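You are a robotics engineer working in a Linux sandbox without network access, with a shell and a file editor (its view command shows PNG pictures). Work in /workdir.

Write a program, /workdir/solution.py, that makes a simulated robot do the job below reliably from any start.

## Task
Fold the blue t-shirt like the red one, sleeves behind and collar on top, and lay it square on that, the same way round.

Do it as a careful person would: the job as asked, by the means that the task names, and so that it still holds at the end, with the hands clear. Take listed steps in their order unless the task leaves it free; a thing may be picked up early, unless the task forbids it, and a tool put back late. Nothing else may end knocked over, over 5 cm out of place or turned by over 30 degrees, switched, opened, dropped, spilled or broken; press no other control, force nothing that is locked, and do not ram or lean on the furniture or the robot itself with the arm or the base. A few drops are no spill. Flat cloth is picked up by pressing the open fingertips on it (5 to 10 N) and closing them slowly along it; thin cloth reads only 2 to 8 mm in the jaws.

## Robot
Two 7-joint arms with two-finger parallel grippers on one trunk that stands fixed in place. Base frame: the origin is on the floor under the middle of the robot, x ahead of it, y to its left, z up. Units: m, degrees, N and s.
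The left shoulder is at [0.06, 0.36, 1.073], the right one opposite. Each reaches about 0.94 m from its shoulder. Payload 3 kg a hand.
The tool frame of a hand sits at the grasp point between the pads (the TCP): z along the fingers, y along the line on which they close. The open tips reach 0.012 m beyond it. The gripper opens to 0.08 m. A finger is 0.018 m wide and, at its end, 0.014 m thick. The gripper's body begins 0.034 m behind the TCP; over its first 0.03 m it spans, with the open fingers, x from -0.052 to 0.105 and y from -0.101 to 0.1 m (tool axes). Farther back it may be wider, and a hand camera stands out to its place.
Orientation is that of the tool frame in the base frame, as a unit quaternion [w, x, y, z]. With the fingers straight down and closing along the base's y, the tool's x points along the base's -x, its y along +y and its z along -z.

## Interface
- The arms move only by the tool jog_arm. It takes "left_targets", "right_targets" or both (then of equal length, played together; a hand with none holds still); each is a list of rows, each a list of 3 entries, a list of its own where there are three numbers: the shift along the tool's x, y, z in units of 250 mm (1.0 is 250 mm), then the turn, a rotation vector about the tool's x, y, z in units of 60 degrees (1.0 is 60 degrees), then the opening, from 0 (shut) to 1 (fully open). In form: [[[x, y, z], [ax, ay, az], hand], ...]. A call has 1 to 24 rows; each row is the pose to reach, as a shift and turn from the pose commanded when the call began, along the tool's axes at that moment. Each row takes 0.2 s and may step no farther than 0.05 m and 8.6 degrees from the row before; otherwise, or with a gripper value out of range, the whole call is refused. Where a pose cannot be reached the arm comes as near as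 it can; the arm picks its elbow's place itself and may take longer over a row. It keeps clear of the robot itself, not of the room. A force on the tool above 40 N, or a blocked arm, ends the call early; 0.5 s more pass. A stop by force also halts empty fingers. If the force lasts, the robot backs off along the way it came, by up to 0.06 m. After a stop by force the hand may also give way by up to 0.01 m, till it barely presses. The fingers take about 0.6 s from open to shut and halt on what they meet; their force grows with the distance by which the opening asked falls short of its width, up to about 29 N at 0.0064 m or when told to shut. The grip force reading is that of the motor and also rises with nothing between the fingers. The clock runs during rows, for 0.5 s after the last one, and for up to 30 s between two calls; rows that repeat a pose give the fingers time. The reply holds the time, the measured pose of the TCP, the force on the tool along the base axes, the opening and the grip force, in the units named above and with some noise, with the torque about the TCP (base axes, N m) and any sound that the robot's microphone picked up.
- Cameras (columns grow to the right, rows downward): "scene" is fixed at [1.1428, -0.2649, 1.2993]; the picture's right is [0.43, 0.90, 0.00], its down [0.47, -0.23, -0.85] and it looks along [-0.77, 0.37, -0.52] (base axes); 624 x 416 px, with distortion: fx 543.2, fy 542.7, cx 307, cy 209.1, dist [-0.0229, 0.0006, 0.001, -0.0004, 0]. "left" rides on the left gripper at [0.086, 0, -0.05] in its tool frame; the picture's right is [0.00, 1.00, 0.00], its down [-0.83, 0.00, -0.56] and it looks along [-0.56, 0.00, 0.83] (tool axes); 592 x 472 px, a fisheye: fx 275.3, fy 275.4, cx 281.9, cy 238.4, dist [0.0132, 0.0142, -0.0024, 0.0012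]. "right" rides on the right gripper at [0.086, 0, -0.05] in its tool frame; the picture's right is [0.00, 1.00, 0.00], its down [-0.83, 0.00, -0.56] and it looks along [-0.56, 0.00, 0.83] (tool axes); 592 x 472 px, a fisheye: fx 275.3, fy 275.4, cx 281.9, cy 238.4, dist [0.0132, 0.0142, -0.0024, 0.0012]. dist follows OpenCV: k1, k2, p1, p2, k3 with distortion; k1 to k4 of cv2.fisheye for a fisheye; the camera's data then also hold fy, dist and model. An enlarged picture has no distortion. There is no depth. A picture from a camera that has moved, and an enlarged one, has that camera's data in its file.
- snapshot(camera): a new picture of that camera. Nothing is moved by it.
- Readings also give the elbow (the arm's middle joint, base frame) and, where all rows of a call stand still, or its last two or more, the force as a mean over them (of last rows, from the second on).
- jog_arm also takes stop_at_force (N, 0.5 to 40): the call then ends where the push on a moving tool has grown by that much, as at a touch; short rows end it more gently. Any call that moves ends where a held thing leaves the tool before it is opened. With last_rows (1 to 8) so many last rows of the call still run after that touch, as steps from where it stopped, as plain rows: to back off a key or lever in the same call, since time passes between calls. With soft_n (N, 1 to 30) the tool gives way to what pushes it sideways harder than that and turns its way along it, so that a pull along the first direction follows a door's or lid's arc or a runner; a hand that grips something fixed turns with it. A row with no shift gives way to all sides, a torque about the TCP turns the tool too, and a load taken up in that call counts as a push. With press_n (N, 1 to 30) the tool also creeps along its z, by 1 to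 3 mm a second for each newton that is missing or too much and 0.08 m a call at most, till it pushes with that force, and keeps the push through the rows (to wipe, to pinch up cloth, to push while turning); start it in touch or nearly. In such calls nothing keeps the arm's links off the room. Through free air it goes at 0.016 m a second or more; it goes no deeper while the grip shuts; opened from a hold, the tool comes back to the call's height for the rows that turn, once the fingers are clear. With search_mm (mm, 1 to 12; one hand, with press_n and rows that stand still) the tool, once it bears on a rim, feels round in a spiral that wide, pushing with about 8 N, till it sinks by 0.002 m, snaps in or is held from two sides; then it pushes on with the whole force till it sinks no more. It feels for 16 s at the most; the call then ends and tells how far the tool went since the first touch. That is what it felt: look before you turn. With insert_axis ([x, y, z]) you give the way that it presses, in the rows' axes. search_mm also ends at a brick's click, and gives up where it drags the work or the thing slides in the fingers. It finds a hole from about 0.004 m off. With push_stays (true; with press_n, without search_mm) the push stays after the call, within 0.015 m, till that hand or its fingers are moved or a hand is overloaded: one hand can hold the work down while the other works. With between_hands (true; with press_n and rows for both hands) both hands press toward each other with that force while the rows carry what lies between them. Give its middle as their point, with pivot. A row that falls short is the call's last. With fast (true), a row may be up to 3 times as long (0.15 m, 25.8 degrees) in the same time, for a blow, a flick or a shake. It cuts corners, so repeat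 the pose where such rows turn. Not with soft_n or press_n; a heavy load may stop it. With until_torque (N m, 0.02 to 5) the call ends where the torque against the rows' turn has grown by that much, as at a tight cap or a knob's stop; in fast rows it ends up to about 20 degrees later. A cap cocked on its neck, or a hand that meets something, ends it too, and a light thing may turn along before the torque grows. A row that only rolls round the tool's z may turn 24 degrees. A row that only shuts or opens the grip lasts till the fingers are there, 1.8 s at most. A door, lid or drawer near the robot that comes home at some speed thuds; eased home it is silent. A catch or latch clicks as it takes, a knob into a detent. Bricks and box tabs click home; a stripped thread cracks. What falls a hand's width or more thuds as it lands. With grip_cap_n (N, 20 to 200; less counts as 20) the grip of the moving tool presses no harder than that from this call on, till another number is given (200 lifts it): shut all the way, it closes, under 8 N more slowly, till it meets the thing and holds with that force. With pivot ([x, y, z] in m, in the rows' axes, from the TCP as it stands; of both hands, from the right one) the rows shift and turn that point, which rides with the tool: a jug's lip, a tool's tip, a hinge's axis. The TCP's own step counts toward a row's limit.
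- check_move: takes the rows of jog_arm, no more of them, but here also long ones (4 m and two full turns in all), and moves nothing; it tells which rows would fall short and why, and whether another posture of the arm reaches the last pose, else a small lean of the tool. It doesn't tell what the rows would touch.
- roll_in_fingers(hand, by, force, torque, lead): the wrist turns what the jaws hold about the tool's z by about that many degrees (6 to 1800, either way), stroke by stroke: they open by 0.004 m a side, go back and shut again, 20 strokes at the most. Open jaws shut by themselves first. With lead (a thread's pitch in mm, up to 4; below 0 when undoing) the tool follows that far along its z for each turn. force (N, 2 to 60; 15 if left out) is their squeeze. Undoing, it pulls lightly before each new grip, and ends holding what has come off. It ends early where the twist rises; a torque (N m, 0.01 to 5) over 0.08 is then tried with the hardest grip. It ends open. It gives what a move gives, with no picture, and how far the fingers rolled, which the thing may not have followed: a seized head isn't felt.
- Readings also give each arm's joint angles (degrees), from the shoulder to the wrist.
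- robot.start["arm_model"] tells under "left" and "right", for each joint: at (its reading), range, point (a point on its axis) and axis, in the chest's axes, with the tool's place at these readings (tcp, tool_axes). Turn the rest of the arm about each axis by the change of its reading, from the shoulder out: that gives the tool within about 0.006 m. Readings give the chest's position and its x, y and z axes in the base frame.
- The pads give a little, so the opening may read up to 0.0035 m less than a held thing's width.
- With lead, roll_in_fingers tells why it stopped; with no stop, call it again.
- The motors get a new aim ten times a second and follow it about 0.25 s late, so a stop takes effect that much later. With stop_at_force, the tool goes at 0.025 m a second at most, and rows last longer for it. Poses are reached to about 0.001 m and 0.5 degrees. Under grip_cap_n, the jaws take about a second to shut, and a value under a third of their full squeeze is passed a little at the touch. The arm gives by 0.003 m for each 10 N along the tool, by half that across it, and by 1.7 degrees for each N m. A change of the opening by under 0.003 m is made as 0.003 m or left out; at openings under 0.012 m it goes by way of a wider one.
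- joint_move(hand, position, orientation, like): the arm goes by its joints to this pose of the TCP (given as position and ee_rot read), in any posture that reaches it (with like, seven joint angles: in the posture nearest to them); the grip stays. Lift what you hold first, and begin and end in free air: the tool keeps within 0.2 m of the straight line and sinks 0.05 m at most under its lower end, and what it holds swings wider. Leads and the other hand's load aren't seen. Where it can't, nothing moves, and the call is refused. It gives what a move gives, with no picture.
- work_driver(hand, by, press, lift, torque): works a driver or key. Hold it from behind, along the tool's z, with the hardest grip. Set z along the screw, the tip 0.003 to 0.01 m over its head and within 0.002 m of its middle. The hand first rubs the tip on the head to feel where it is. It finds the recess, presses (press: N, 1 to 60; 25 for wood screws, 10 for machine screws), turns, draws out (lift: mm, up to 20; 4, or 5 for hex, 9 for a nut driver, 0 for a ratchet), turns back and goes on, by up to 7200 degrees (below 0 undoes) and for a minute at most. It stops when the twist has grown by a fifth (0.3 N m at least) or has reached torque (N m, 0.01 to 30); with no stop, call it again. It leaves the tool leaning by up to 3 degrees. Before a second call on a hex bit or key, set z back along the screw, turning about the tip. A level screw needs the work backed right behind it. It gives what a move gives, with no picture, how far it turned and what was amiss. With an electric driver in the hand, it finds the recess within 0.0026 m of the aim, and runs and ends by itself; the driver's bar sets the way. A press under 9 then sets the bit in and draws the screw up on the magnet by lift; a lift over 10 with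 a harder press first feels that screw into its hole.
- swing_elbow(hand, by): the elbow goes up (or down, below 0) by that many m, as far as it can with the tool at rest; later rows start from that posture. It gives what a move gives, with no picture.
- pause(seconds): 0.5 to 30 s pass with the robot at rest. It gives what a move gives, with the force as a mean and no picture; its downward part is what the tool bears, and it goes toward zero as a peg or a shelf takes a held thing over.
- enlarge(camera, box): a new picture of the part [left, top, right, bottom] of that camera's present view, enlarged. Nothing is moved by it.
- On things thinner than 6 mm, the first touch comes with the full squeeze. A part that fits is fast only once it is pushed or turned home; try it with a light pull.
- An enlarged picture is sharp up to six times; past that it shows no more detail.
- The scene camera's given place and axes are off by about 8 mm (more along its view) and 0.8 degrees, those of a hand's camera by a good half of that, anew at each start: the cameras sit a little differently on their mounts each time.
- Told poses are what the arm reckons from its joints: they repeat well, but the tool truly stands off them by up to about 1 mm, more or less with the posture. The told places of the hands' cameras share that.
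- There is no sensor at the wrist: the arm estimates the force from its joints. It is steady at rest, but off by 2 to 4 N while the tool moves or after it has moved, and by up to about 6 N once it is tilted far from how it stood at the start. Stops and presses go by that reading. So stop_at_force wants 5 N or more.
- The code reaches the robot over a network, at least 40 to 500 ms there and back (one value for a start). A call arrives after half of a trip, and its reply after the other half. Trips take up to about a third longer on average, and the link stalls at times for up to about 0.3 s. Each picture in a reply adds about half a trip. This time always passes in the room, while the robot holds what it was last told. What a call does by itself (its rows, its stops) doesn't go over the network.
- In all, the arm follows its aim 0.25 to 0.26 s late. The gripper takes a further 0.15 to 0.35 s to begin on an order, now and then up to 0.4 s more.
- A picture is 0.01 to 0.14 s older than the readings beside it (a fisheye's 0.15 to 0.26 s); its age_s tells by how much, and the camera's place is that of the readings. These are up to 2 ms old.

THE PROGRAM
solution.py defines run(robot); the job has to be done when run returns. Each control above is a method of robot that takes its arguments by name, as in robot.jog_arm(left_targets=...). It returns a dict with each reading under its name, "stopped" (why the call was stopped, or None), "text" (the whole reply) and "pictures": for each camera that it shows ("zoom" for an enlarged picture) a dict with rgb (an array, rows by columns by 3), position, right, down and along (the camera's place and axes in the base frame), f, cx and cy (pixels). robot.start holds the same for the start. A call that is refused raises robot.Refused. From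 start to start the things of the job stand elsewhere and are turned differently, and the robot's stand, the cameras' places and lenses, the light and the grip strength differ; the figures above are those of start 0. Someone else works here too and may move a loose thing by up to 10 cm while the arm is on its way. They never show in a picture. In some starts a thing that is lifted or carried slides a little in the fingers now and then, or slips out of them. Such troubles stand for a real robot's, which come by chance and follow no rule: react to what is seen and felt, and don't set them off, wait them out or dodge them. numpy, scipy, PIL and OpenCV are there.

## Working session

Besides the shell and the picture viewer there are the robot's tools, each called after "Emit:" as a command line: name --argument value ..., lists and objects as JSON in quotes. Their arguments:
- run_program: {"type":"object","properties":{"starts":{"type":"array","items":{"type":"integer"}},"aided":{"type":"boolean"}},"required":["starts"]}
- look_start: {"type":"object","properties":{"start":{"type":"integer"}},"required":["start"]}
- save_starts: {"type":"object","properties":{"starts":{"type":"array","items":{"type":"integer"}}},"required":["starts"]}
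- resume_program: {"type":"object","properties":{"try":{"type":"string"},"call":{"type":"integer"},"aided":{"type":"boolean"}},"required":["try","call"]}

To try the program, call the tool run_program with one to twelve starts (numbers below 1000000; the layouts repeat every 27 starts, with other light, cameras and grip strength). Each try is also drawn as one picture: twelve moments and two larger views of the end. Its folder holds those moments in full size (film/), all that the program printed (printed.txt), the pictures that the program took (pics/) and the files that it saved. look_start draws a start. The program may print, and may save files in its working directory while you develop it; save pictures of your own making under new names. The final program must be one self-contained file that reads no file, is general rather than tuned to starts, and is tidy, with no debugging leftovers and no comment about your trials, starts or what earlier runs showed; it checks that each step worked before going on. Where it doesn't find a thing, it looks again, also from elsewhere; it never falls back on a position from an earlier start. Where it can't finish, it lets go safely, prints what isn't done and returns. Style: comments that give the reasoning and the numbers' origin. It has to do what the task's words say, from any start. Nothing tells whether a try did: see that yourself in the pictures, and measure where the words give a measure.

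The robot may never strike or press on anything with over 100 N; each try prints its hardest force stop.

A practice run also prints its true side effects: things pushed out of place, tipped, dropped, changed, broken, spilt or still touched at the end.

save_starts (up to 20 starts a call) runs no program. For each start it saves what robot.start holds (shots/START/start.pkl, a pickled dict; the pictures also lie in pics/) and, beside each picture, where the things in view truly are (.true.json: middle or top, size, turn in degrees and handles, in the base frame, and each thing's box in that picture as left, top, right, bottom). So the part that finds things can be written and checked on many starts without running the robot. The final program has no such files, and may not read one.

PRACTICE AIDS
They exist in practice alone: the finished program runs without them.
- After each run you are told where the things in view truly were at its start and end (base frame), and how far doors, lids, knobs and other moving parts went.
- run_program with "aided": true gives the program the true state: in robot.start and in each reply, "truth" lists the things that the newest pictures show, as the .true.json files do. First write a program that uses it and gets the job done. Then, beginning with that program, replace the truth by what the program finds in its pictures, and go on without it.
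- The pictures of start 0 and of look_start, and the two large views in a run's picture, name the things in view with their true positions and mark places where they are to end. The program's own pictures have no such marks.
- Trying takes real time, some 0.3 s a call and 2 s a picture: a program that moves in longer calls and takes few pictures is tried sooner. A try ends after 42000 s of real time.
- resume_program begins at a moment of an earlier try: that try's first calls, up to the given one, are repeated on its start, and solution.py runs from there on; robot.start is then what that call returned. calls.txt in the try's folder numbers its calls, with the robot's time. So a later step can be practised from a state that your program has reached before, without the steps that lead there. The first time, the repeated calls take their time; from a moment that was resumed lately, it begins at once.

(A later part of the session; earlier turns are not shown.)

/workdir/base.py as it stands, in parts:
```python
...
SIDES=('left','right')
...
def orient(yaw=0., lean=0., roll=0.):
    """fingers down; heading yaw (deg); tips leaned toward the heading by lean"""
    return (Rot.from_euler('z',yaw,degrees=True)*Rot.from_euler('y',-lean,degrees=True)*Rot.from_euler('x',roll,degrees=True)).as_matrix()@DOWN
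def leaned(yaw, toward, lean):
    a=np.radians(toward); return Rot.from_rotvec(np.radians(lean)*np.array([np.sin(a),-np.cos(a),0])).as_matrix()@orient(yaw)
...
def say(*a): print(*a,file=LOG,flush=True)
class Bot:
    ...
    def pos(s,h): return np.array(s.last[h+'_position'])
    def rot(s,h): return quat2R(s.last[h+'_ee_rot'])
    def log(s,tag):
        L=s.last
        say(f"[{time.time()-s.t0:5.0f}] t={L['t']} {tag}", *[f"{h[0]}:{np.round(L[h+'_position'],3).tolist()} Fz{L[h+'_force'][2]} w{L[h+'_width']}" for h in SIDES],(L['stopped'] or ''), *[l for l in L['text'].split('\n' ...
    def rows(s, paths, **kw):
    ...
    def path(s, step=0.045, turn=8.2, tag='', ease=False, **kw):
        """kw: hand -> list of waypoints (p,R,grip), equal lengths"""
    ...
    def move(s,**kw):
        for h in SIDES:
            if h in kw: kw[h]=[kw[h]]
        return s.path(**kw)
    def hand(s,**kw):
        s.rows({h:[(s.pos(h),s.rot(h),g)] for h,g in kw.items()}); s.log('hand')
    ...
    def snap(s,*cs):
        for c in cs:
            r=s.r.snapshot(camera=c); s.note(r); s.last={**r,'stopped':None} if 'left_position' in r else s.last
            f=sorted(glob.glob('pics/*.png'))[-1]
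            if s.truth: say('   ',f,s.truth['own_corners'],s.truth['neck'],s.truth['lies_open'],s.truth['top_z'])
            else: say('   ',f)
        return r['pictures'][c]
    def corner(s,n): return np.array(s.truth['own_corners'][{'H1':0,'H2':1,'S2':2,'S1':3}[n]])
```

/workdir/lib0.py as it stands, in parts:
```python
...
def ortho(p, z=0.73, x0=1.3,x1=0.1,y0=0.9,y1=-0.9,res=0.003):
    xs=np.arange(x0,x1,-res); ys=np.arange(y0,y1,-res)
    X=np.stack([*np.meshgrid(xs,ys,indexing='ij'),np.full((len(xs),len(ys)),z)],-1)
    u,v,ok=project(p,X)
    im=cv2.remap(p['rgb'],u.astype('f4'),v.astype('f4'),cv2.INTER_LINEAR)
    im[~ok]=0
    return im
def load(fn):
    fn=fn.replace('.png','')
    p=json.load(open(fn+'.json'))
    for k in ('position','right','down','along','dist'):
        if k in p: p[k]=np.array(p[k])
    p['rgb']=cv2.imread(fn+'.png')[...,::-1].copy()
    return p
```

View /workdir/tmp/a.jpg

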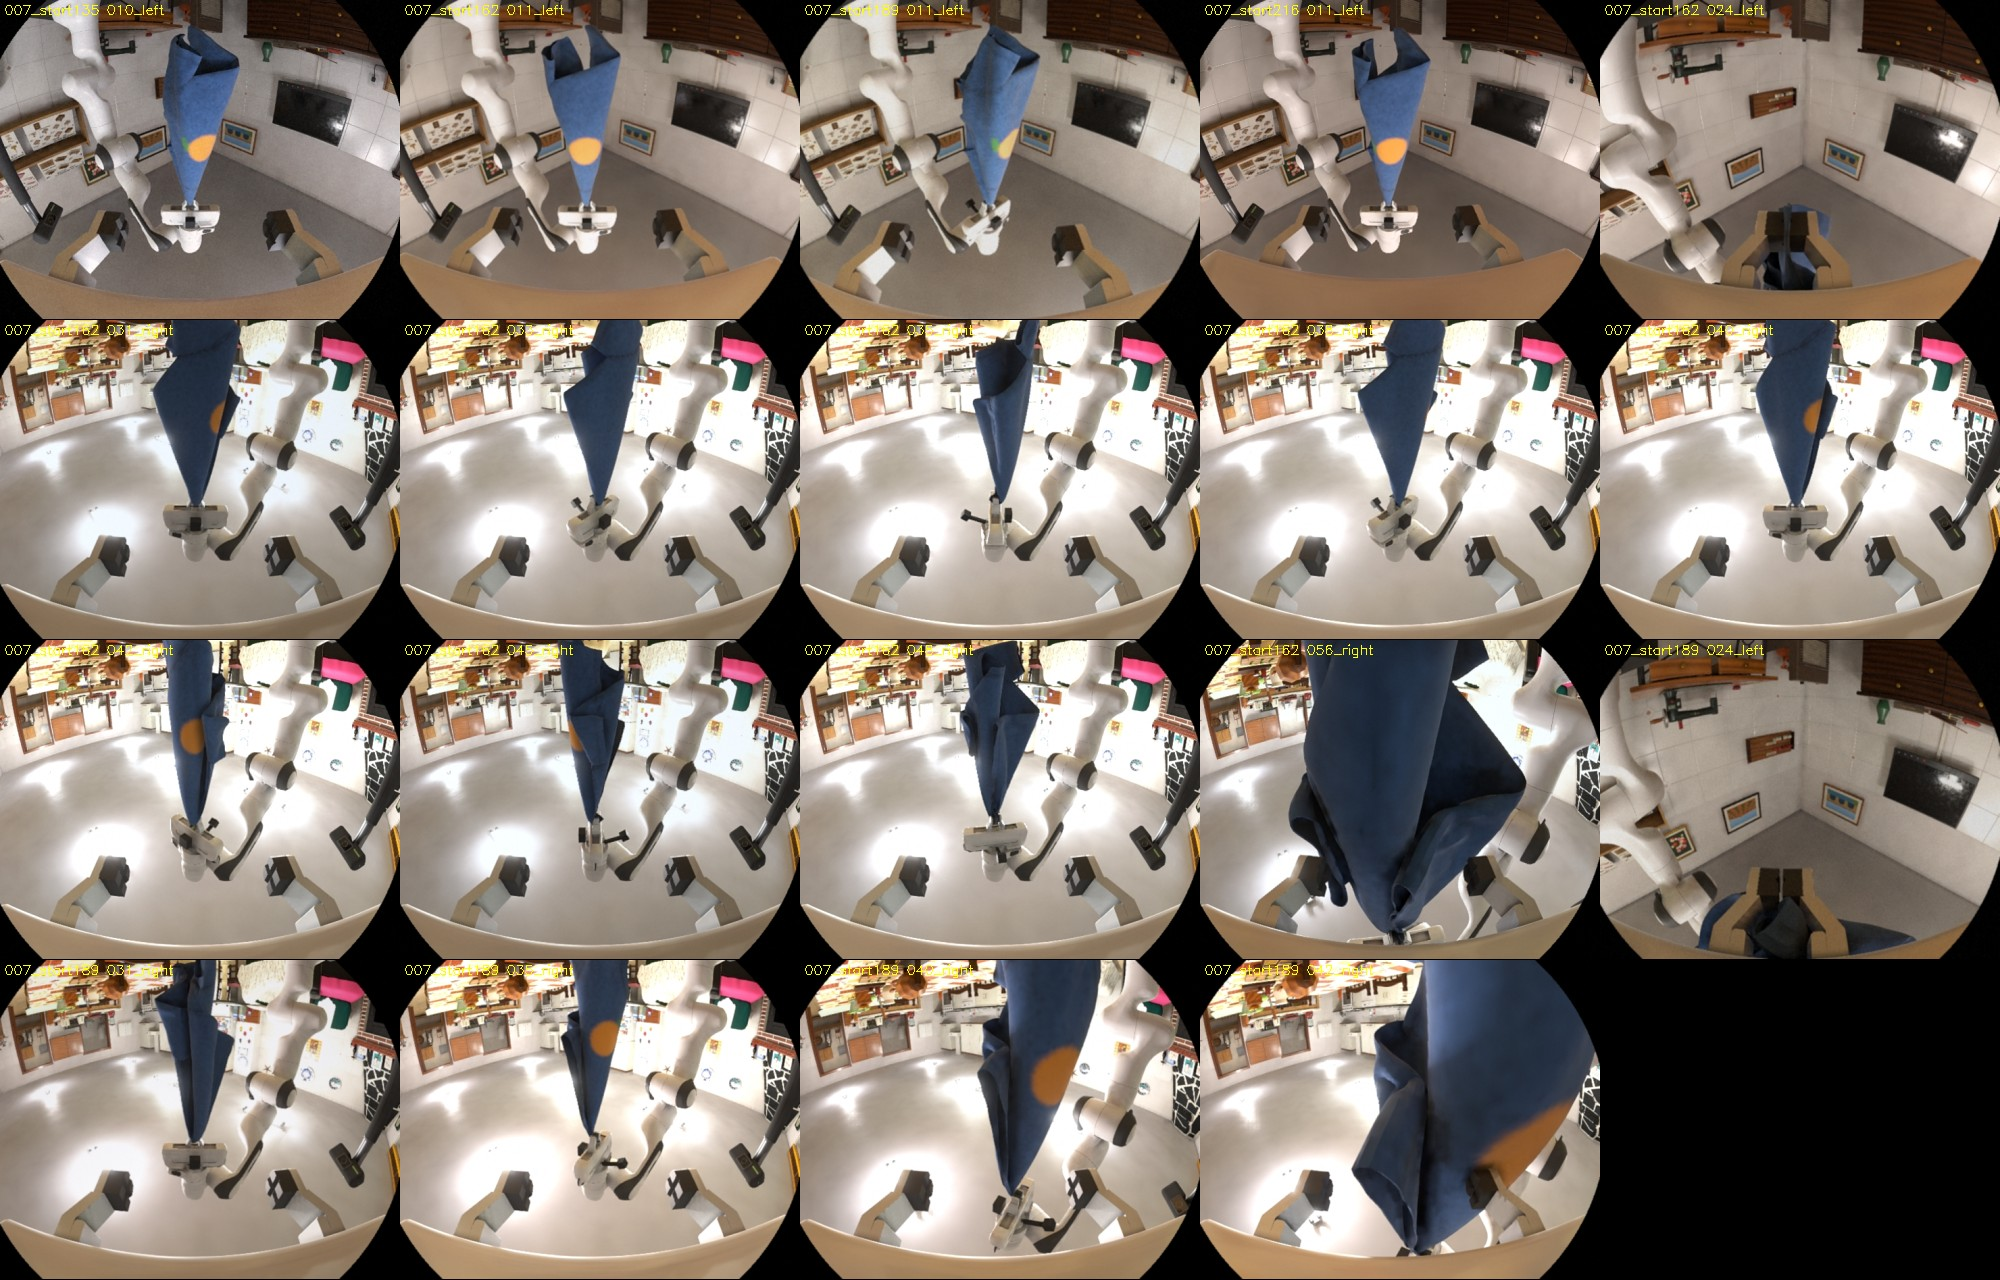

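```bash
cd /workdir; cat >> lib0.py <<'E'
def grid(f,z=0.733,x0=1.05,x1=0.45,y0=0.33,y1=-0.3,res=0.001):
    a=ortho(load(f) if isinstance(f,str) else f,z,x0,x1,y0,y1,res)[...,::-1].copy()
    for x in np.arange(0.2,1.25,0.1): cv2.putText(a,'%.1f'%x,(0,int((x0-x)/res)),0,0.4,(0,255,255)); cv2.line(a,(0,int((x0-x)/res)),(2000,int((x0-x)/res)),(90,90,90))
    for y in np.arange(-0.8,0.7,0.1): cv2.putText(a,'%.1f'%y,(int((y0-y)/res),30),0,0.4,(0,255,255)); cv2.line(a,(int((y0-y)/res),0),(int((y0-y)/res),2000),(90,90,90))
    return a
E
python3 -c "
from lib0 import *
cv2.imwrite('tmp/a.jpg',np.hstack([grid(f) for f in ['runs/007_start108/pics/052_right','runs/007_start135/pics/039_right','runs/007_start189/pics/062_right']]))
"; grep pics/ runs/007_start135/log.txt | sed -n '13,22p' | cut -c1-150
```

```text
    pics/027_right.png [[0.604, -0.096, 0.923], [0.609, 0.2, 0.962], [0.6, 0.232, 1.237], [0.599, -0.219, 1.237]] [0.553, 0.012, 1.144] 0.23 1.281
    pics/029_scene.png [[0.891, -0.098, 0.836], [0.893, 0.198, 0.876], [0.886, 0.232, 1.151], [0.887, -0.222, 1.149]] [0.844, 0.01, 1.048] 0.21 1.191
    pics/031_scene.png [[0.845, -0.105, 0.732], [0.801, 0.202, 0.742], [0.754, 0.235, 0.91], [0.756, -0.223, 0.908]] [0.715, 0.01, 0.805] 0.3 0.952
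    pics/033_scene.png [[0.844, -0.107, 0.732], [0.798, 0.202, 0.742], [0.581, 0.236, 0.782], [0.582, -0.223, 0.779]] [0.562, 0.016, 0.732] 0.61 0.821
    pics/034_left.png [[0.844, -0.107, 0.732], [0.798, 0.202, 0.742], [0.581, 0.235, 0.782], [0.582, -0.223, 0.779]] [0.562, 0.016, 0.732] 0.61 0.821
    pics/035_right.png [[0.844, -0.107, 0.732], [0.798, 0.202, 0.742], [0.581, 0.235, 0.782], [0.582, -0.223, 0.779]] [0.562, 0.016, 0.732] 0.61 0.821
    pics/038_left.png [[0.844, -0.107, 0.732], [0.798, 0.202, 0.742], [0.572, 0.229, 0.773], [0.589, -0.18, 0.665]] [0.561, 0.016, 0.732] 0.62 0.798
    pics/039_right.png [[0.844, -0.107, 0.732], [0.798, 0.202, 0.742], [0.572, 0.229, 0.773], [0.589, -0.18, 0.665]] [0.561, 0.016, 0.732] 0.62 0.798
    pics/040_scene.png [[0.844, -0.107, 0.732], [0.798, 0.202, 0.742], [0.572, 0.229, 0.773], [0.589, -0.18, 0.665]] [0.561, 0.016, 0.732] 0.62 0.798
```

View /workdir/tmp/a.jpg

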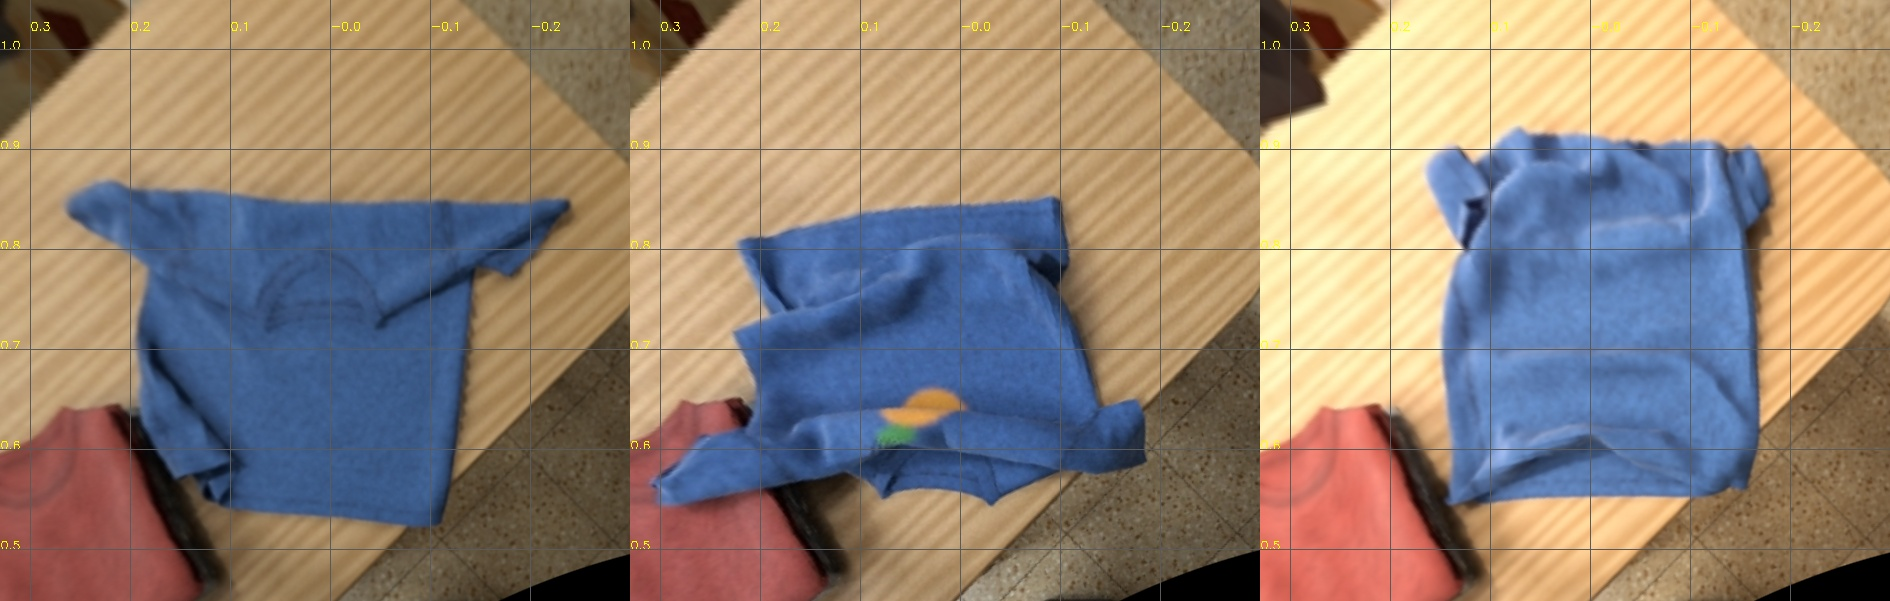

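```bash
cd /workdir; cat >> base.py <<'E'
SH={'left':np.array([0.06,0.36,1.073]),'right':np.array([0.06,-0.36,1.073])}
def ang(d): return np.degrees(np.arctan2(d[1],d[0]))
def unit(a): return np.array([np.cos(np.radians(a)),np.sin(np.radians(a))])
def stretch(h,p,R):
    w=np.array(p)-0.207*R[:,2]-SH[h]; a=w@R[:,2]
    return np.hypot(a,np.linalg.norm(w-a*R[:,2])-0.088)
def yaw_in(h,p,yaw):
    r=ang(np.array(p[:2])-SH[h][:2]); mid=r+(45 if h=='right' else -45)
    y=(yaw-mid+180)%360-180+mid
    return y if abs(y-mid)<152 else None
def best_pose(h,pts,heading,both=True):
    """yaw and pitch (per point) that reach the points"""
    out=[]
    for k,y0 in enumerate((heading,heading+180) if both else (heading,)):
        y=yaw_in(h,pts[0],y0)
        if y is None or yaw_in(h,pts[-1],y0) is None: continue
        ls=[];cost=0.02*k
        for p in pts:
            hi=14 if p[2]<0.76 else 30
            c=[(max(0,stretch(h,p,orient(y,l))-0.705)*100+abs(l)/60,l) for l in range(-30,hi+1,2)]
            cost+=min(c)[0]; ls.append(min(c)[1])
        out.append((cost,h,y,ls))
    return min(out) if out else (99,h,0,[0]*len(pts))
E
cat > solution.py <<'E'
import sys, os
sys.path.insert(0,'/workdir')
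from base import *
Z=0.728
O=np.array([0.235,0.245]); U=unit(-45); V=unit(45)
def T(u,v,z=0): return np.array([*(O+u*U+v*V),Z+0.012+z])
def uv(p): return np.array([(p[:2]-O)@U,(p[:2]-O)@V])
PARK={'left':([0.5,0.36,1.1],-20),'right':([0.55,-0.4,1.1],20)}
def cur_yaw(b,h):
    R=b.rot(h); y=ang(R[:2,1])-90
    r=ang(b.pos(h)[:2]-SH[h][:2]); mid=r+(45 if h=='right' else -45)
    return (y-mid+180)%360-180+mid
def travel(b,h,p,yaw,lean,g=None,park=True):
    y0=cur_yaw(b,h); p0=b.pos(h); p=np.array(p)
    W={h:[(p0+(p-p0)*f,orient(y0+(yaw-y0)*f,lean),g) for f in (0.5,1)]}
    o='left' if h=='right' else 'right'
    if park and np.linalg.norm(b.pos(o)-PARK[o][0])>0.02:
        y1=cur_yaw(b,o); b.path(**{o:[(b.pos(o)+(PARK[o][0]-b.pos(o))*f,orient(y1+(PARK[o][1]-y1)*f)) for f in (0.5,1)]},fast=True,step=0.08,turn=22)
    b.path(**W,fast=True,step=0.08,turn=22)
def look(b,h='right'):
    travel(b,h,[0.68,-0.07 if h=='right' else 0.0,1.08],20 if h=='right' else -20,-15,1); b.snap(h,'scene')
    say('   UV',{n:uv(b.corner(n)).round(3).tolist() for n in ('H1','H2','S1','S2')},uv(np.array(b.truth['neck'])).round(3))
def choose(pts,heading,hands=SIDES,both=True):
    c=min(best_pose(h,pts,heading,both) for h in hands); say('choose',c); return c[1:]
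def down(b,h,p,R,g,n=6,th=0.004):
    b.path(**{h:[([*p[:2],Z+0.012+th+0.008],R,g)]})
    P=np.array([*p[:2],Z+0.012+th+0.001])
    b.rows({h:[(P,R,g)]*2},press_n=n); b.log('press')
def pinch(b,h,p,yaw,lean,g,shift=None,th=0.004,n=6):
    travel(b,h,[*p[:2],Z+0.1],yaw,lean,g); R=orient(yaw,lean)
    down(b,h,p,R,g,n,th); P=b.pos(h)
    s=np.zeros(3) if shift is None else np.array([*shift,0])
    b.rows({h:[(P+s*f,R,g*(1-f)) for f in (0.25,0.5,0.75,1,1)]},press_n=n); b.log('pinch')
def carry(b,h,q,yaw,l0,l1,hgt,zend=0.012,pre=None):
    p=b.pos(h); q=np.array([*q[:2],Z+0.012+zend]); W=[]
    if pre is not None:
        p=np.array([*pre[:2],Z+0.04]); W=[(b.pos(h)+[0,0,0.02],),(p,)]
    for t in np.linspace(0,np.pi,7)[1:]:
        f=(1-np.cos(t))/2; W.append((p+(q-p)*f+[0,0,hgt*np.sin(t)],orient(yaw,l0+(l1-l0)*min(1,2*f))))
    b.path(**{h:W},step=0.03,tag='carry')
def letgo(b,h,g=0.4):
    b.hand(**{h:g}); b.move(**{h:(b.pos(h)+[0,0,0.09],)})
def fold(b,p,q,style,hgt=0.55,pre=None,th=0.004,g=0.45,zend=0.012,out=None):
    d=(q-p)[:2]; d/=np.linalg.norm(d)
    if style=='edge':
        p=p+[*(d*0.018),0]; q=q-[*(d*0.006),0]; hd=ang(d)+90; sh=d*g*0.04
        q=q-[*(sh*0.5),0]
    else:
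        o=-d if out is None else out
        p=p-[*(o*0.016),0]; q=q+[*((o-2*(o@d)*d)*-0.01),0]; hd=ang(-o); sh=None
    h,yaw,ls=choose([p,q+[0,0,0.025]],hd)
    pinch(b,h,p,yaw,ls[0],g,sh,th)
    L=np.linalg.norm((q-(p if pre is None else pre))[:2])
    carry(b,h,q,yaw,ls[0],ls[1],hgt*L/2,zend,pre); b.snap('scene'); letgo(b,h)
def airgrab(b,h,name,up=0.014):
    sg=1 if h=='left' else -1
    R=orient(-90*sg,88)
    c=b.corner(name)
    b.move(**{h:(c+[0,sg*0.13,up],R,1)})
    b.snap(h); c=b.corner(name)
    b.move(**{h:(c+[0,sg*0.0,up],R,1)},step=0.03)
    b.snap(h)
    b.hand(**{h:0}); b.snap(h)
def run(robot):
    b=Bot(robot)
    k=int(os.getcwd().split('start')[-1])//27
    p=np.array([0.552,0.0]); yaw=-10
    b.path(left=[([0.5,0.32,1.1],orient(-90,0)),([0.47,0.30,1.05],orient(-90,88))],right=[([*p,0.9],orient(yaw/2)),([*p,0.85],orient(yaw),0.6)])
    down(b,'right',p,orient(yaw),0.6); P=b.pos('right')
    b.rows({'right':[(P,orient(yaw),g) for g in (0.3,0)]},press_n=6); b.log('pinch')
    b.path(right=[([*p,1.05],orient(40)),([0.46,-0.08,1.45],orient(90))],ease=True)
    b.snap('left')
    airgrab(b,'left','S2')
    w=0.222; uc=0.55
    def both(v,z,l,dirn=45): return dict(left=(T(uc-w,v,z),leaned(-45,dirn-45,l)),right=(T(uc+w,v,z),leaned(135,dirn-25,l)))
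    lean={10:-75,11:60}.get(k,0)
    b.path(left=[([0.5,0.12,1.15],orient(-75,40)),(T(uc-w,-0.06,0.42),leaned(-45,45,lean))],right=[([0.55,-0.22,1.3],orient(110,0)),(T(uc+w,-0.06,0.42),leaned(135,45,lean))],ease=True)
    b.snap('scene','left','right')
    b.move(**both(-0.07,0.12,0)); b.snap('scene')
    B=[both(0.05,0.07,15),both(0.19,0.06,38),both(0.19,0.035,38)]
    b.path(left=[(x['left'][0]+[0,0,0.035],orient(-45)) for x in B],right=[x['right'] for x in B]); b.snap('scene')
    b.hand(left=0.5,right=0.5)
    b.move(left=(b.pos('left')+[0,0,0.1],),right=(b.pos('right')+[-0.03,0,0.1],))
    look(b)
    N=np.array(b.truth['neck']); vs=(uv(b.corner('S1'))[1]+uv(b.corner('S2'))[1])/2; un,vn=uv(N)
    if vn<vs:
        a=T(un,vn+0.015); e=T(un,vn+0.17)
        if k%5 in (2,3):
            yaw=135
            travel(b,'right',T(un+0.10,0.025,0.08),yaw,0,0); down(b,'right',T(un+0.10,0.025),orient(yaw),0,8)
            b.rows({'right':[(b.pos('right'),orient(yaw),0)]*2},press_n=8,push_stays=True); b.log('pin')
            a=T(un-0.03,vn+0.02); e=T(un-0.03,vn+0.17)
            h,yaw,ls='left',-45,[0,0]
            g=0
        else:
            h,yaw,ls=choose([a,e],45,['left']); g=[0,0.9,0,0,0.9][k%5]
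        travel(b,h,a+[0,0,0.08],yaw,ls[0],g,park=k%5 not in (2,3))
        R=orient(yaw,ls[0])
        if k%5 in (3,4):
            b.move(**{h:(a+[0,0,0.0075],R)}); b.move(**{h:(e+[0,0,0.0075],orient(yaw,ls[1]))},step=0.02,tag='brush')
        else:
            down(b,h,a,R,g,4,0.008); P=b.pos(h)
            b.rows({h:[(P+(e-a)*f,orient(yaw,ls[0]+(ls[1]-ls[0])*f),g) for f in np.linspace(0,1,9)[1:]]},press_n=4); b.log('brush')
        b.snap('scene')
        b.move(left=(b.pos('left')+[0,0,0.1],),right=(b.pos('right')+[0,0,0.1],))
        look(b)
    style='edge' if k%2 else 'tip'
    hw=0.092
    uc=uv(np.array(b.truth['neck']))[0]
    for n,sg in (('S1',1),('S2',-1)):
        c=uv(b.corner(n)); c=c+np.array([-sg*0.02,-0.03])
        p=T(*c); q=T(2*(uc+sg*hw)-c[0],c[1])
        fold(b,p,q,style,th=0.004 if b.corner(n)[2]<0.75 else b.corner(n)[2]-Z,zend=0.015)
        look(b)
    vh=min(uv(b.corner('H1'))[1],uv(b.corner('H2'))[1])-(Z-min(b.corner('H1')[2],b.corner('H2')[2]))*0.8
    sl=0.025-vh; say('slide',sl)
    a=T(uc,0.16); e=T(uc,0.16+sl)
    h,yaw,ls=choose([a,e],45)
    if (k//2)%2:
        pinch(b,h,a,yaw,ls[0],0.6,th=0.012); b.path(**{h:[(b.pos(h)+[0,0,0.004],),(e+[0,0,0.012],orient(yaw,ls[1]))]},step=0.02); b.snap('scene'); letgo(b,h)
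    else:
        travel(b,h,a+[0,0,0.08],yaw,ls[0],1); down(b,h,a,orient(yaw,ls[0]),1,5,0.012); P=b.pos(h)
        b.rows({h:[(P+(e-a)*f,orient(yaw,ls[0]+(ls[1]-ls[0])*f),1) for f in np.linspace(0,1,9)[1:]]},press_n=5); b.log('slide'); b.snap('scene')
        b.move(**{h:(b.pos(h)+[0,0,0.1],)})
    look(b)
    if min(b.corner('H1')[2],b.corner('H2')[2])<Z-0.01: return
    H={n:b.corner(n)[:2] for n in ('H1','H2')}; M=(H['H1']+H['H2'])/2
    ax=np.array(b.truth['neck'])[:2]-M; ax/=np.linalg.norm(ax); lat=np.array([ax[1],-ax[0]])
    hh=[0.088,0.078][(k//4)%2]
    for n,sg in (('H1',1),('H2',-1)):
        c=b.corner(n)[:2]+(ax*0.018 if style=='edge' else 0); x=(c-M)@lat
        fold(b,np.array([*c,Z+.012]),np.array([*(c+2*(sg*hh-x)*lat),Z+.012]),style,0.7,out=(sg*lat-ax)/2**.5,zend=0.01)
        look(b)
    N=np.array(b.truth['neck'])[:2]; vM=(N-M)@ax
    back=0.10
    p=np.array([*M,Z+.012]); q=np.array([*(N-ax*(0.015+back)),Z+.012])
    st='edge' if (k//3)%2 else 'tip'
    fold(b,p,q,st,0.5,pre=p-[*(ax*back),0],th=0.008,g=0.45 if st=='edge' else 0.9,zend=0.025)
    look(b)
    return
E
```

```text
(no output)
```

Emit:
run_program --starts '[0,27,54,81,108,135,162,189,216,243,270,297]' --aided true

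```text
start 0: the program crashed; ended at 64 s after 41 calls; force stops 0; side effects: none; picture: runs/008_start0/film.png
truly, at the start (base frame, m): blue t-shirt middle [0.666, -0.018, 0.752], its own corners (two of the hem, then the upper outer ends) [[0.659, -0.073, 0.733], [0.663, -0.012, 0.732], [0.736, -0.023, 0.731], [0.545, 0.006, 0.732]], the middle of its top edge [0.661, 0.039, 0.732], 22% lying open; folded red t-shirt middle [0.528, 0.227, 0.761], turned -61.0 degrees; folded white t-shirt middle [0.534, 0.229, 0.74], turned -62.0 degrees
truly, at the end (base frame, m): blue t-shirt middle [0.773, 0.029, 0.738], its own corners (two of the hem, then the upper outer ends) [[0.724, -0.187, 0.742], [0.563, -0.053, 0.743], [0.633, 0.161, 0.755], [0.988, -0.085, 0.739]], the middle of its top edge [0.802, 0.046, 0.736], 59% lying open; folded red t-shirt middle [0.528, 0.227, 0.761], turned -61.0 degrees; folded white t-shirt middle [0.534, 0.229, 0.74], turned -62.0 degrees
Traceback (most recent call last):
  File "solution.py", line 113, in run
    fold(b,p,q,style,th=0.004 if b.corner(n)[2]<0.75 else b.corner(n)[2]-Z,zend=0.015)
    ~~~~^^^^^^^^^^^^^^^^^^^^^^^^^^^^^^^^^^^^^^^^^^^^^^^^^^^^^^^^^^^^^^^^^^^^^^^^^^^^^^
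  File "solution.py", line 52, in fold
    pinch(b,h,p,yaw,ls[0],g,sh,th)
    ~~~~~^^^^^^^^^^^^^^^^^^^^^^^^^
  File "solution.py", line 31, in pinch
    down(b,h,p,R,g,n,th); P=b.pos(h)
    ~~~~^^^^^^^^^^^^^^^^
  File "solution.py", line 28, in down
    b.rows({h:[(P,R,g)]*2},press_n=n); b.log('press')
    ~~~~~~^^^^^^^^^^^^^^^^^^^^^^^^^^^
  File "/workdir/base.py", line 35, in rows
    s.last=s.r.jog_arm(**a,**kw)
           ~~~~~~~~~~~^^^^^^^^^^
Refused: row 1 steps farther than a row can; nothing moved

start 27: the program crashed; ended at 56 s after 40 calls; force stops 0; side effects: none; picture: runs/008_start27/film.png
truly, at the start (base frame, m): blue t-shirt middle [0.666, -0.018, 0.752], its own corners (two of the hem, then the upper outer ends) [[0.659, -0.073, 0.733], [0.663, -0.012, 0.732], [0.736, -0.023, 0.731], [0.545, 0.006, 0.732]], the middle of its top edge [0.661, 0.039, 0.732], 22% lying open; folded red t-shirt middle [0.528, 0.227, 0.761], turned -61.0 degrees; folded white t-shirt middle [0.534, 0.229, 0.74], turned -62.0 degrees
truly, at the end (base frame, m): blue t-shirt middle [0.718, -0.019, 0.734], its own corners (two of the hem, then the upper outer ends) [[0.672, -0.246, 0.688], [0.458, -0.034, 0.724], [0.61, 0.144, 0.746], [0.958, -0.134, 0.743]], the middle of its top edge [0.743, -0.004, 0.745], 75% lying open; folded red t-shirt middle [0.528, 0.227, 0.761], turned -61.0 degrees; folded white t-shirt middle [0.534, 0.229, 0.74], turned -62.0 degrees
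Traceback (most recent call last):
  File "solution.py", line 113, in run
    fold(b,p,q,style,th=0.004 if b.corner(n)[2]<0.75 else b.corner(n)[2]-Z,zend=0.015)
    ~~~~^^^^^^^^^^^^^^^^^^^^^^^^^^^^^^^^^^^^^^^^^^^^^^^^^^^^^^^^^^^^^^^^^^^^^^^^^^^^^^
  File "solution.py", line 52, in fold
    pinch(b,h,p,yaw,ls[0],g,sh,th)
    ~~~~~^^^^^^^^^^^^^^^^^^^^^^^^^
  File "solution.py", line 31, in pinch
    down(b,h,p,R,g,n,th); P=b.pos(h)
    ~~~~^^^^^^^^^^^^^^^^
  File "solution.py", line 28, in down
    b.rows({h:[(P,R,g)]*2},press_n=n); b.log('press')
    ~~~~~~^^^^^^^^^^^^^^^^^^^^^^^^^^^
  File "/workdir/base.py", line 35, in rows
    s.last=s.r.jog_arm(**a,**kw)
           ~~~~~~~~~~~^^^^^^^^^^
Refused: row 1 steps farther than a row can; nothing moved

start 54: the program crashed; ended at 51 s after 33 calls; force stops 0; side effects: child tee is still touched; picture: runs/008_start54/film.png
truly, at the start (base frame, m): blue t-shirt middle [0.666, -0.018, 0.752], its own corners (two of the hem, then the upper outer ends) [[0.659, -0.073, 0.733], [0.663, -0.012, 0.732], [0.736, -0.023, 0.731], [0.545, 0.006, 0.732]], the middle of its top edge [0.661, 0.039, 0.732], 22% lying open; folded red t-shirt middle [0.528, 0.227, 0.761], turned -61.0 degrees; folded white t-shirt middle [0.534, 0.229, 0.74], turned -62.0 degrees
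truly, at the end (base frame, m): blue t-shirt middle [0.687, -0.049, 0.73], its own corners (two of the hem, then the upper outer ends) [[0.668, -0.247, 0.651], [0.46, -0.039, 0.678], [0.598, 0.153, 0.769], [0.93, -0.171, 0.741]], the middle of its top edge [0.691, -0.065, 0.736], 61% lying open; folded red t-shirt middle [0.528, 0.227, 0.761], turned -61.0 degrees; folded white t-shirt middle [0.534, 0.229, 0.74], turned -62.0 degrees
Traceback (most recent call last):
  File "solution.py", line 102, in run
    down(b,h,a,R,g,4,0.008); P=b.pos(h)
    ~~~~^^^^^^^^^^^^^^^^^^^
  File "solution.py", line 28, in down
    b.rows({h:[(P,R,g)]*2},press_n=n); b.log('press')
    ~~~~~~^^^^^^^^^^^^^^^^^^^^^^^^^^^
  File "/workdir/base.py", line 35, in rows
    s.last=s.r.jog_arm(**a,**kw)
           ~~~~~~~~~~~^^^^^^^^^^
Refused: row 1 steps farther than a row can; nothing moved

start 81: the program crashed; ended at 62 s after 42 calls; force stops 0; side effects: none; picture: runs/008_start81/film.png
truly, at the start (base frame, m): blue t-shirt middle [0.666, -0.018, 0.752], its own corners (two of the hem, then the upper outer ends) [[0.659, -0.073, 0.733], [0.663, -0.012, 0.732], [0.736, -0.023, 0.731], [0.545, 0.006, 0.732]], the middle of its top edge [0.661, 0.039, 0.732], 22% lying open; folded red t-shirt middle [0.528, 0.227, 0.761], turned -61.0 degrees; folded white t-shirt middle [0.534, 0.229, 0.74], turned -62.0 degrees
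truly, at the end (base frame, m): blue t-shirt middle [0.688, -0.051, 0.73], its own corners (two of the hem, then the upper outer ends) [[0.669, -0.247, 0.65], [0.46, -0.042, 0.681], [0.582, 0.146, 0.758], [0.931, -0.173, 0.742]], the middle of its top edge [0.693, -0.07, 0.736], 61% lying open; folded red t-shirt middle [0.528, 0.227, 0.761], turned -61.0 degrees; folded white t-shirt middle [0.534, 0.229, 0.74], turned -62.0 degrees
Traceback (most recent call last):
  File "solution.py", line 113, in run
    fold(b,p,q,style,th=0.004 if b.corner(n)[2]<0.75 else b.corner(n)[2]-Z,zend=0.015)
    ~~~~^^^^^^^^^^^^^^^^^^^^^^^^^^^^^^^^^^^^^^^^^^^^^^^^^^^^^^^^^^^^^^^^^^^^^^^^^^^^^^
  File "solution.py", line 52, in fold
    pinch(b,h,p,yaw,ls[0],g,sh,th)
    ~~~~~^^^^^^^^^^^^^^^^^^^^^^^^^
  File "solution.py", line 31, in pinch
    down(b,h,p,R,g,n,th); P=b.pos(h)
    ~~~~^^^^^^^^^^^^^^^^
  File "solution.py", line 28, in down
    b.rows({h:[(P,R,g)]*2},press_n=n); b.log('press')
    ~~~~~~^^^^^^^^^^^^^^^^^^^^^^^^^^^
  File "/workdir/base.py", line 35, in rows
    s.last=s.r.jog_arm(**a,**kw)
           ~~~~~~~~~~~^^^^^^^^^^
Refused: row 1 steps farther than a row can; nothing moved

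start 108: the program crashed; ended at 63 s after 40 calls; force stops 0; side effects: none; picture: runs/008_start108/film.png
truly, at the start (base frame, m): blue t-shirt middle [0.666, -0.018, 0.752], its own corners (two of the hem, then the upper outer ends) [[0.659, -0.073, 0.733], [0.663, -0.012, 0.732], [0.736, -0.023, 0.731], [0.545, 0.006, 0.732]], the middle of its top edge [0.661, 0.039, 0.732], 22% lying open; folded red t-shirt middle [0.528, 0.227, 0.761], turned -61.0 degrees; folded white t-shirt middle [0.534, 0.229, 0.74], turned -62.0 degrees
truly, at the end (base frame, m): blue t-shirt middle [0.793, 0.055, 0.735], its own corners (two of the hem, then the upper outer ends) [[0.75, -0.195, 0.732], [0.541, 0.038, 0.742], [0.67, 0.254, 0.743], [1.041, -0.056, 0.738]], the middle of its top edge [0.802, 0.042, 0.736], 73% lying open; folded red t-shirt middle [0.528, 0.227, 0.761], turned -61.0 degrees; folded white t-shirt middle [0.534, 0.229, 0.74], turned -62.0 degrees
Traceback (most recent call last):
  File "solution.py", line 113, in run
    fold(b,p,q,style,th=0.004 if b.corner(n)[2]<0.75 else b.corner(n)[2]-Z,zend=0.015)
    ~~~~^^^^^^^^^^^^^^^^^^^^^^^^^^^^^^^^^^^^^^^^^^^^^^^^^^^^^^^^^^^^^^^^^^^^^^^^^^^^^^
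  File "solution.py", line 52, in fold
    pinch(b,h,p,yaw,ls[0],g,sh,th)
    ~~~~~^^^^^^^^^^^^^^^^^^^^^^^^^
  File "solution.py", line 31, in pinch
    down(b,h,p,R,g,n,th); P=b.pos(h)
    ~~~~^^^^^^^^^^^^^^^^
  File "solution.py", line 28, in down
    b.rows({h:[(P,R,g)]*2},press_n=n); b.log('press')
    ~~~~~~^^^^^^^^^^^^^^^^^^^^^^^^^^^
  File "/workdir/base.py", line 35, in rows
    s.last=s.r.jog_arm(**a,**kw)
           ~~~~~~~~~~~^^^^^^^^^^
Refused: row 1 steps farther than a row can; nothing moved

start 135: the program crashed; ended at 57 s after 40 calls; force stops 0; side effects: none; picture: runs/008_start135/film.png
truly, at the start (base frame, m): blue t-shirt middle [0.666, -0.018, 0.752], its own corners (two of the hem, then the upper outer ends) [[0.659, -0.073, 0.733], [0.663, -0.012, 0.732], [0.736, -0.023, 0.731], [0.545, 0.006, 0.732]], the middle of its top edge [0.661, 0.039, 0.732], 22% lying open; folded red t-shirt middle [0.528, 0.227, 0.761], turned -61.0 degrees; folded white t-shirt middle [0.534, 0.229, 0.74], turned -62.0 degrees
truly, at the end (base frame, m): blue t-shirt middle [0.763, 0.018, 0.74], its own corners (two of the hem, then the upper outer ends) [[0.739, -0.198, 0.742], [0.553, -0.045, 0.742], [0.626, 0.158, 0.752], [0.933, -0.131, 0.739]], the middle of its top edge [0.809, 0.059, 0.74], 57% lying open; folded red t-shirt middle [0.528, 0.227, 0.761], turned -61.0 degrees; folded white t-shirt middle [0.534, 0.229, 0.74], turned -62.0 degrees
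Traceback (most recent call last):
  File "solution.py", line 113, in run
    fold(b,p,q,style,th=0.004 if b.corner(n)[2]<0.75 else b.corner(n)[2]-Z,zend=0.015)
    ~~~~^^^^^^^^^^^^^^^^^^^^^^^^^^^^^^^^^^^^^^^^^^^^^^^^^^^^^^^^^^^^^^^^^^^^^^^^^^^^^^
  File "solution.py", line 52, in fold
    pinch(b,h,p,yaw,ls[0],g,sh,th)
    ~~~~~^^^^^^^^^^^^^^^^^^^^^^^^^
  File "solution.py", line 31, in pinch
    down(b,h,p,R,g,n,th); P=b.pos(h)
    ~~~~^^^^^^^^^^^^^^^^
  File "solution.py", line 28, in down
    b.rows({h:[(P,R,g)]*2},press_n=n); b.log('press')
    ~~~~~~^^^^^^^^^^^^^^^^^^^^^^^^^^^
  File "/workdir/base.py", line 35, in rows
    s.last=s.r.jog_arm(**a,**kw)
           ~~~~~~~~~~~^^^^^^^^^^
Refused: row 1 steps farther than a row can; nothing moved

start 162: the program crashed; ended at 61 s after 40 calls; force stops 0; side effects: none; picture: runs/008_start162/film.png
truly, at the start (base frame, m): blue t-shirt middle [0.666, -0.018, 0.752], its own corners (two of the hem, then the upper outer ends) [[0.659, -0.073, 0.733], [0.663, -0.012, 0.732], [0.736, -0.023, 0.731], [0.545, 0.006, 0.732]], the middle of its top edge [0.661, 0.039, 0.732], 22% lying open; folded red t-shirt middle [0.528, 0.227, 0.761], turned -61.0 degrees; folded white t-shirt middle [0.534, 0.229, 0.74], turned -62.0 degrees
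truly, at the end (base frame, m): blue t-shirt middle [0.743, 0.002, 0.736], its own corners (two of the hem, then the upper outer ends) [[0.704, -0.252, 0.732], [0.489, -0.023, 0.742], [0.619, 0.151, 0.749], [0.977, -0.11, 0.736]], the middle of its top edge [0.79, 0.007, 0.736], 75% lying open; folded red t-shirt middle [0.528, 0.227, 0.761], turned -61.0 degrees; folded white t-shirt middle [0.534, 0.229, 0.74], turned -62.0 degrees
Traceback (most recent call last):
  File "solution.py", line 113, in run
    fold(b,p,q,style,th=0.004 if b.corner(n)[2]<0.75 else b.corner(n)[2]-Z,zend=0.015)
    ~~~~^^^^^^^^^^^^^^^^^^^^^^^^^^^^^^^^^^^^^^^^^^^^^^^^^^^^^^^^^^^^^^^^^^^^^^^^^^^^^^
  File "solution.py", line 52, in fold
    pinch(b,h,p,yaw,ls[0],g,sh,th)
    ~~~~~^^^^^^^^^^^^^^^^^^^^^^^^^
  File "solution.py", line 31, in pinch
    down(b,h,p,R,g,n,th); P=b.pos(h)
    ~~~~^^^^^^^^^^^^^^^^
  File "solution.py", line 28, in down
    b.rows({h:[(P,R,g)]*2},press_n=n); b.log('press')
    ~~~~~~^^^^^^^^^^^^^^^^^^^^^^^^^^^
  File "/workdir/base.py", line 35, in rows
    s.last=s.r.jog_arm(**a,**kw)
           ~~~~~~~~~~~^^^^^^^^^^
Refused: row 1 steps farther than a row can; nothing moved

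start 189: the program crashed; ended at 50 s after 33 calls; force stops 0; side effects: child tee is still touched; picture: runs/008_start189/film.png
truly, at the start (base frame, m): blue t-shirt middle [0.666, -0.018, 0.752], its own corners (two of the hem, then the upper outer ends) [[0.659, -0.073, 0.733], [0.663, -0.012, 0.732], [0.736, -0.023, 0.731], [0.545, 0.006, 0.732]], the middle of its top edge [0.661, 0.039, 0.732], 22% lying open; folded red t-shirt middle [0.528, 0.227, 0.761], turned -61.0 degrees; folded white t-shirt middle [0.534, 0.229, 0.74], turned -62.0 degrees
truly, at the end (base frame, m): blue t-shirt middle [0.688, -0.051, 0.73], its own corners (two of the hem, then the upper outer ends) [[0.67, -0.252, 0.653], [0.463, -0.041, 0.676], [0.583, 0.141, 0.757], [0.932, -0.169, 0.737]], the middle of its top edge [0.693, -0.066, 0.736], 61% lying open; folded red t-shirt middle [0.528, 0.227, 0.761], turned -61.0 degrees; folded white t-shirt middle [0.534, 0.229, 0.74], turned -62.0 degrees
Traceback (most recent call last):
  File "solution.py", line 102, in run
    down(b,h,a,R,g,4,0.008); P=b.pos(h)
    ~~~~^^^^^^^^^^^^^^^^^^^
  File "solution.py", line 28, in down
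    b.rows({h:[(P,R,g)]*2},press_n=n); b.log('press')
    ~~~~~~^^^^^^^^^^^^^^^^^^^^^^^^^^^
  File "/workdir/base.py", line 35, in rows
    s.last=s.r.jog_arm(**a,**kw)
           ~~~~~~~~~~~^^^^^^^^^^
Refused: row 1 steps farther than a row can; nothing moved

start 216: the program ran to its end; ended at 198 s after 111 calls; force stops 0; side effects: none; picture: runs/008_start216/film.png
truly, at the start (base frame, m): blue t-shirt middle [0.666, -0.018, 0.752], its own corners (two of the hem, then the upper outer ends) [[0.659, -0.073, 0.733], [0.663, -0.012, 0.732], [0.736, -0.023, 0.731], [0.545, 0.006, 0.732]], the middle of its top edge [0.661, 0.039, 0.732], 22% lying open; folded red t-shirt middle [0.528, 0.227, 0.761], turned -61.0 degrees; folded white t-shirt middle [0.534, 0.229, 0.74], turned -62.0 degrees
truly, at the end (base frame, m): blue t-shirt middle [0.68, -0.043, 0.744], its own corners (two of the hem, then the upper outer ends) [[0.648, -0.095, 0.794], [0.639, -0.078, 0.781], [0.563, 0.129, 0.757], [0.849, -0.209, 0.743]], the middle of its top edge [0.679, -0.04, 0.752], 38% lying open; folded red t-shirt middle [0.528, 0.227, 0.761], turned -61.0 degrees; folded white t-shirt middle [0.534, 0.229, 0.74], turned -62.0 degrees

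start 243: the program crashed; ended at 61 s after 39 calls; force stops 0; side effects: none; picture: runs/008_start243/film.png
truly, at the start (base frame, m): blue t-shirt middle [0.666, -0.018, 0.752], its own corners (two of the hem, then the upper outer ends) [[0.659, -0.073, 0.733], [0.663, -0.012, 0.732], [0.736, -0.023, 0.731], [0.545, 0.006, 0.732]], the middle of its top edge [0.661, 0.039, 0.732], 22% lying open; folded red t-shirt middle [0.528, 0.227, 0.761], turned -61.0 degrees; folded white t-shirt middle [0.534, 0.229, 0.74], turned -62.0 degrees
truly, at the end (base frame, m): blue t-shirt middle [0.796, 0.056, 0.735], its own corners (two of the hem, then the upper outer ends) [[0.743, -0.19, 0.732], [0.547, 0.034, 0.742], [0.683, 0.26, 0.736], [1.04, -0.06, 0.738]], the middle of its top edge [0.804, 0.045, 0.736], 73% lying open; folded red t-shirt middle [0.528, 0.227, 0.761], turned -61.0 degrees; folded white t-shirt middle [0.534, 0.229, 0.74], turned -62.0 degrees
Traceback (most recent call last):
  File "solution.py", line 113, in run
    fold(b,p,q,style,th=0.004 if b.corner(n)[2]<0.75 else b.corner(n)[2]-Z,zend=0.015)
    ~~~~^^^^^^^^^^^^^^^^^^^^^^^^^^^^^^^^^^^^^^^^^^^^^^^^^^^^^^^^^^^^^^^^^^^^^^^^^^^^^^
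  File "solution.py", line 52, in fold
    pinch(b,h,p,yaw,ls[0],g,sh,th)
    ~~~~~^^^^^^^^^^^^^^^^^^^^^^^^^
  File "solution.py", line 31, in pinch
    down(b,h,p,R,g,n,th); P=b.pos(h)
    ~~~~^^^^^^^^^^^^^^^^
  File "solution.py", line 28, in down
    b.rows({h:[(P,R,g)]*2},press_n=n); b.log('press')
    ~~~~~~^^^^^^^^^^^^^^^^^^^^^^^^^^^
  File "/workdir/base.py", line 35, in rows
    s.last=s.r.jog_arm(**a,**kw)
           ~~~~~~~~~~~^^^^^^^^^^
Refused: row 1 steps farther than a row can; nothing moved

start 270: the program crashed; ended at 58 s after 40 calls; force stops 0; side effects: none; picture: runs/008_start270/film.png
truly, at the start (base frame, m): blue t-shirt middle [0.666, -0.018, 0.752], its own corners (two of the hem, then the upper outer ends) [[0.659, -0.073, 0.733], [0.663, -0.012, 0.732], [0.736, -0.023, 0.731], [0.545, 0.006, 0.732]], the middle of its top edge [0.661, 0.039, 0.732], 22% lying open; folded red t-shirt middle [0.528, 0.227, 0.761], turned -61.0 degrees; folded white t-shirt middle [0.534, 0.229, 0.74], turned -62.0 degrees
truly, at the end (base frame, m): blue t-shirt middle [0.718, -0.025, 0.734], its own corners (two of the hem, then the upper outer ends) [[0.676, -0.25, 0.69], [0.477, -0.051, 0.699], [0.594, 0.123, 0.744], [0.938, -0.141, 0.747]], the middle of its top edge [0.809, 0.043, 0.736], 71% lying open; folded red t-shirt middle [0.528, 0.227, 0.761], turned -61.0 degrees; folded white t-shirt middle [0.534, 0.229, 0.74], turned -62.0 degrees
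Traceback (most recent call last):
  File "solution.py", line 113, in run
    fold(b,p,q,style,th=0.004 if b.corner(n)[2]<0.75 else b.corner(n)[2]-Z,zend=0.015)
    ~~~~^^^^^^^^^^^^^^^^^^^^^^^^^^^^^^^^^^^^^^^^^^^^^^^^^^^^^^^^^^^^^^^^^^^^^^^^^^^^^^
  File "solution.py", line 52, in fold
    pinch(b,h,p,yaw,ls[0],g,sh,th)
    ~~~~~^^^^^^^^^^^^^^^^^^^^^^^^^
  File "solution.py", line 31, in pinch
    down(b,h,p,R,g,n,th); P=b.pos(h)
    ~~~~^^^^^^^^^^^^^^^^
  File "solution.py", line 28, in down
    b.rows({h:[(P,R,g)]*2},press_n=n); b.log('press')
    ~~~~~~^^^^^^^^^^^^^^^^^^^^^^^^^^^
  File "/workdir/base.py", line 35, in rows
    s.last=s.r.jog_arm(**a,**kw)
           ~~~~~~~~~~~^^^^^^^^^^
Refused: row 1 steps farther than a row can; nothing moved

start 297: the program crashed; ended at 59 s after 40 calls; force stops 0; side effects: none; picture: runs/008_start297/film.png
truly, at the start (base frame, m): blue t-shirt middle [0.666, -0.018, 0.752], its own corners (two of the hem, then the upper outer ends) [[0.659, -0.073, 0.733], [0.663, -0.012, 0.732], [0.736, -0.023, 0.731], [0.545, 0.006, 0.732]], the middle of its top edge [0.661, 0.039, 0.732], 22% lying open; folded red t-shirt middle [0.528, 0.227, 0.761], turned -61.0 degrees; folded white t-shirt middle [0.534, 0.229, 0.74], turned -62.0 degrees
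truly, at the end (base frame, m): blue t-shirt middle [0.744, 0.001, 0.735], its own corners (two of the hem, then the upper outer ends) [[0.701, -0.253, 0.732], [0.489, -0.027, 0.742], [0.626, 0.165, 0.758], [0.987, -0.109, 0.743]], the middle of its top edge [0.764, 0.008, 0.736], 74% lying open; folded red t-shirt middle [0.528, 0.227, 0.761], turned -61.0 degrees; folded white t-shirt middle [0.534, 0.229, 0.74], turned -62.0 degrees
Traceback (most recent call last):
  File "solution.py", line 113, in run
    fold(b,p,q,style,th=0.004 if b.corner(n)[2]<0.75 else b.corner(n)[2]-Z,zend=0.015)
    ~~~~^^^^^^^^^^^^^^^^^^^^^^^^^^^^^^^^^^^^^^^^^^^^^^^^^^^^^^^^^^^^^^^^^^^^^^^^^^^^^^
  File "solution.py", line 52, in fold
    pinch(b,h,p,yaw,ls[0],g,sh,th)
    ~~~~~^^^^^^^^^^^^^^^^^^^^^^^^^
  File "solution.py", line 31, in pinch
    down(b,h,p,R,g,n,th); P=b.pos(h)
    ~~~~^^^^^^^^^^^^^^^^
  File "solution.py", line 28, in down
    b.rows({h:[(P,R,g)]*2},press_n=n); b.log('press')
    ~~~~~~^^^^^^^^^^^^^^^^^^^^^^^^^^^
  File "/workdir/base.py", line 35, in rows
    s.last=s.r.jog_arm(**a,**kw)
           ~~~~~~~~~~~^^^^^^^^^^
Refused: row 1 steps farther than a row can; nothing moved
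```

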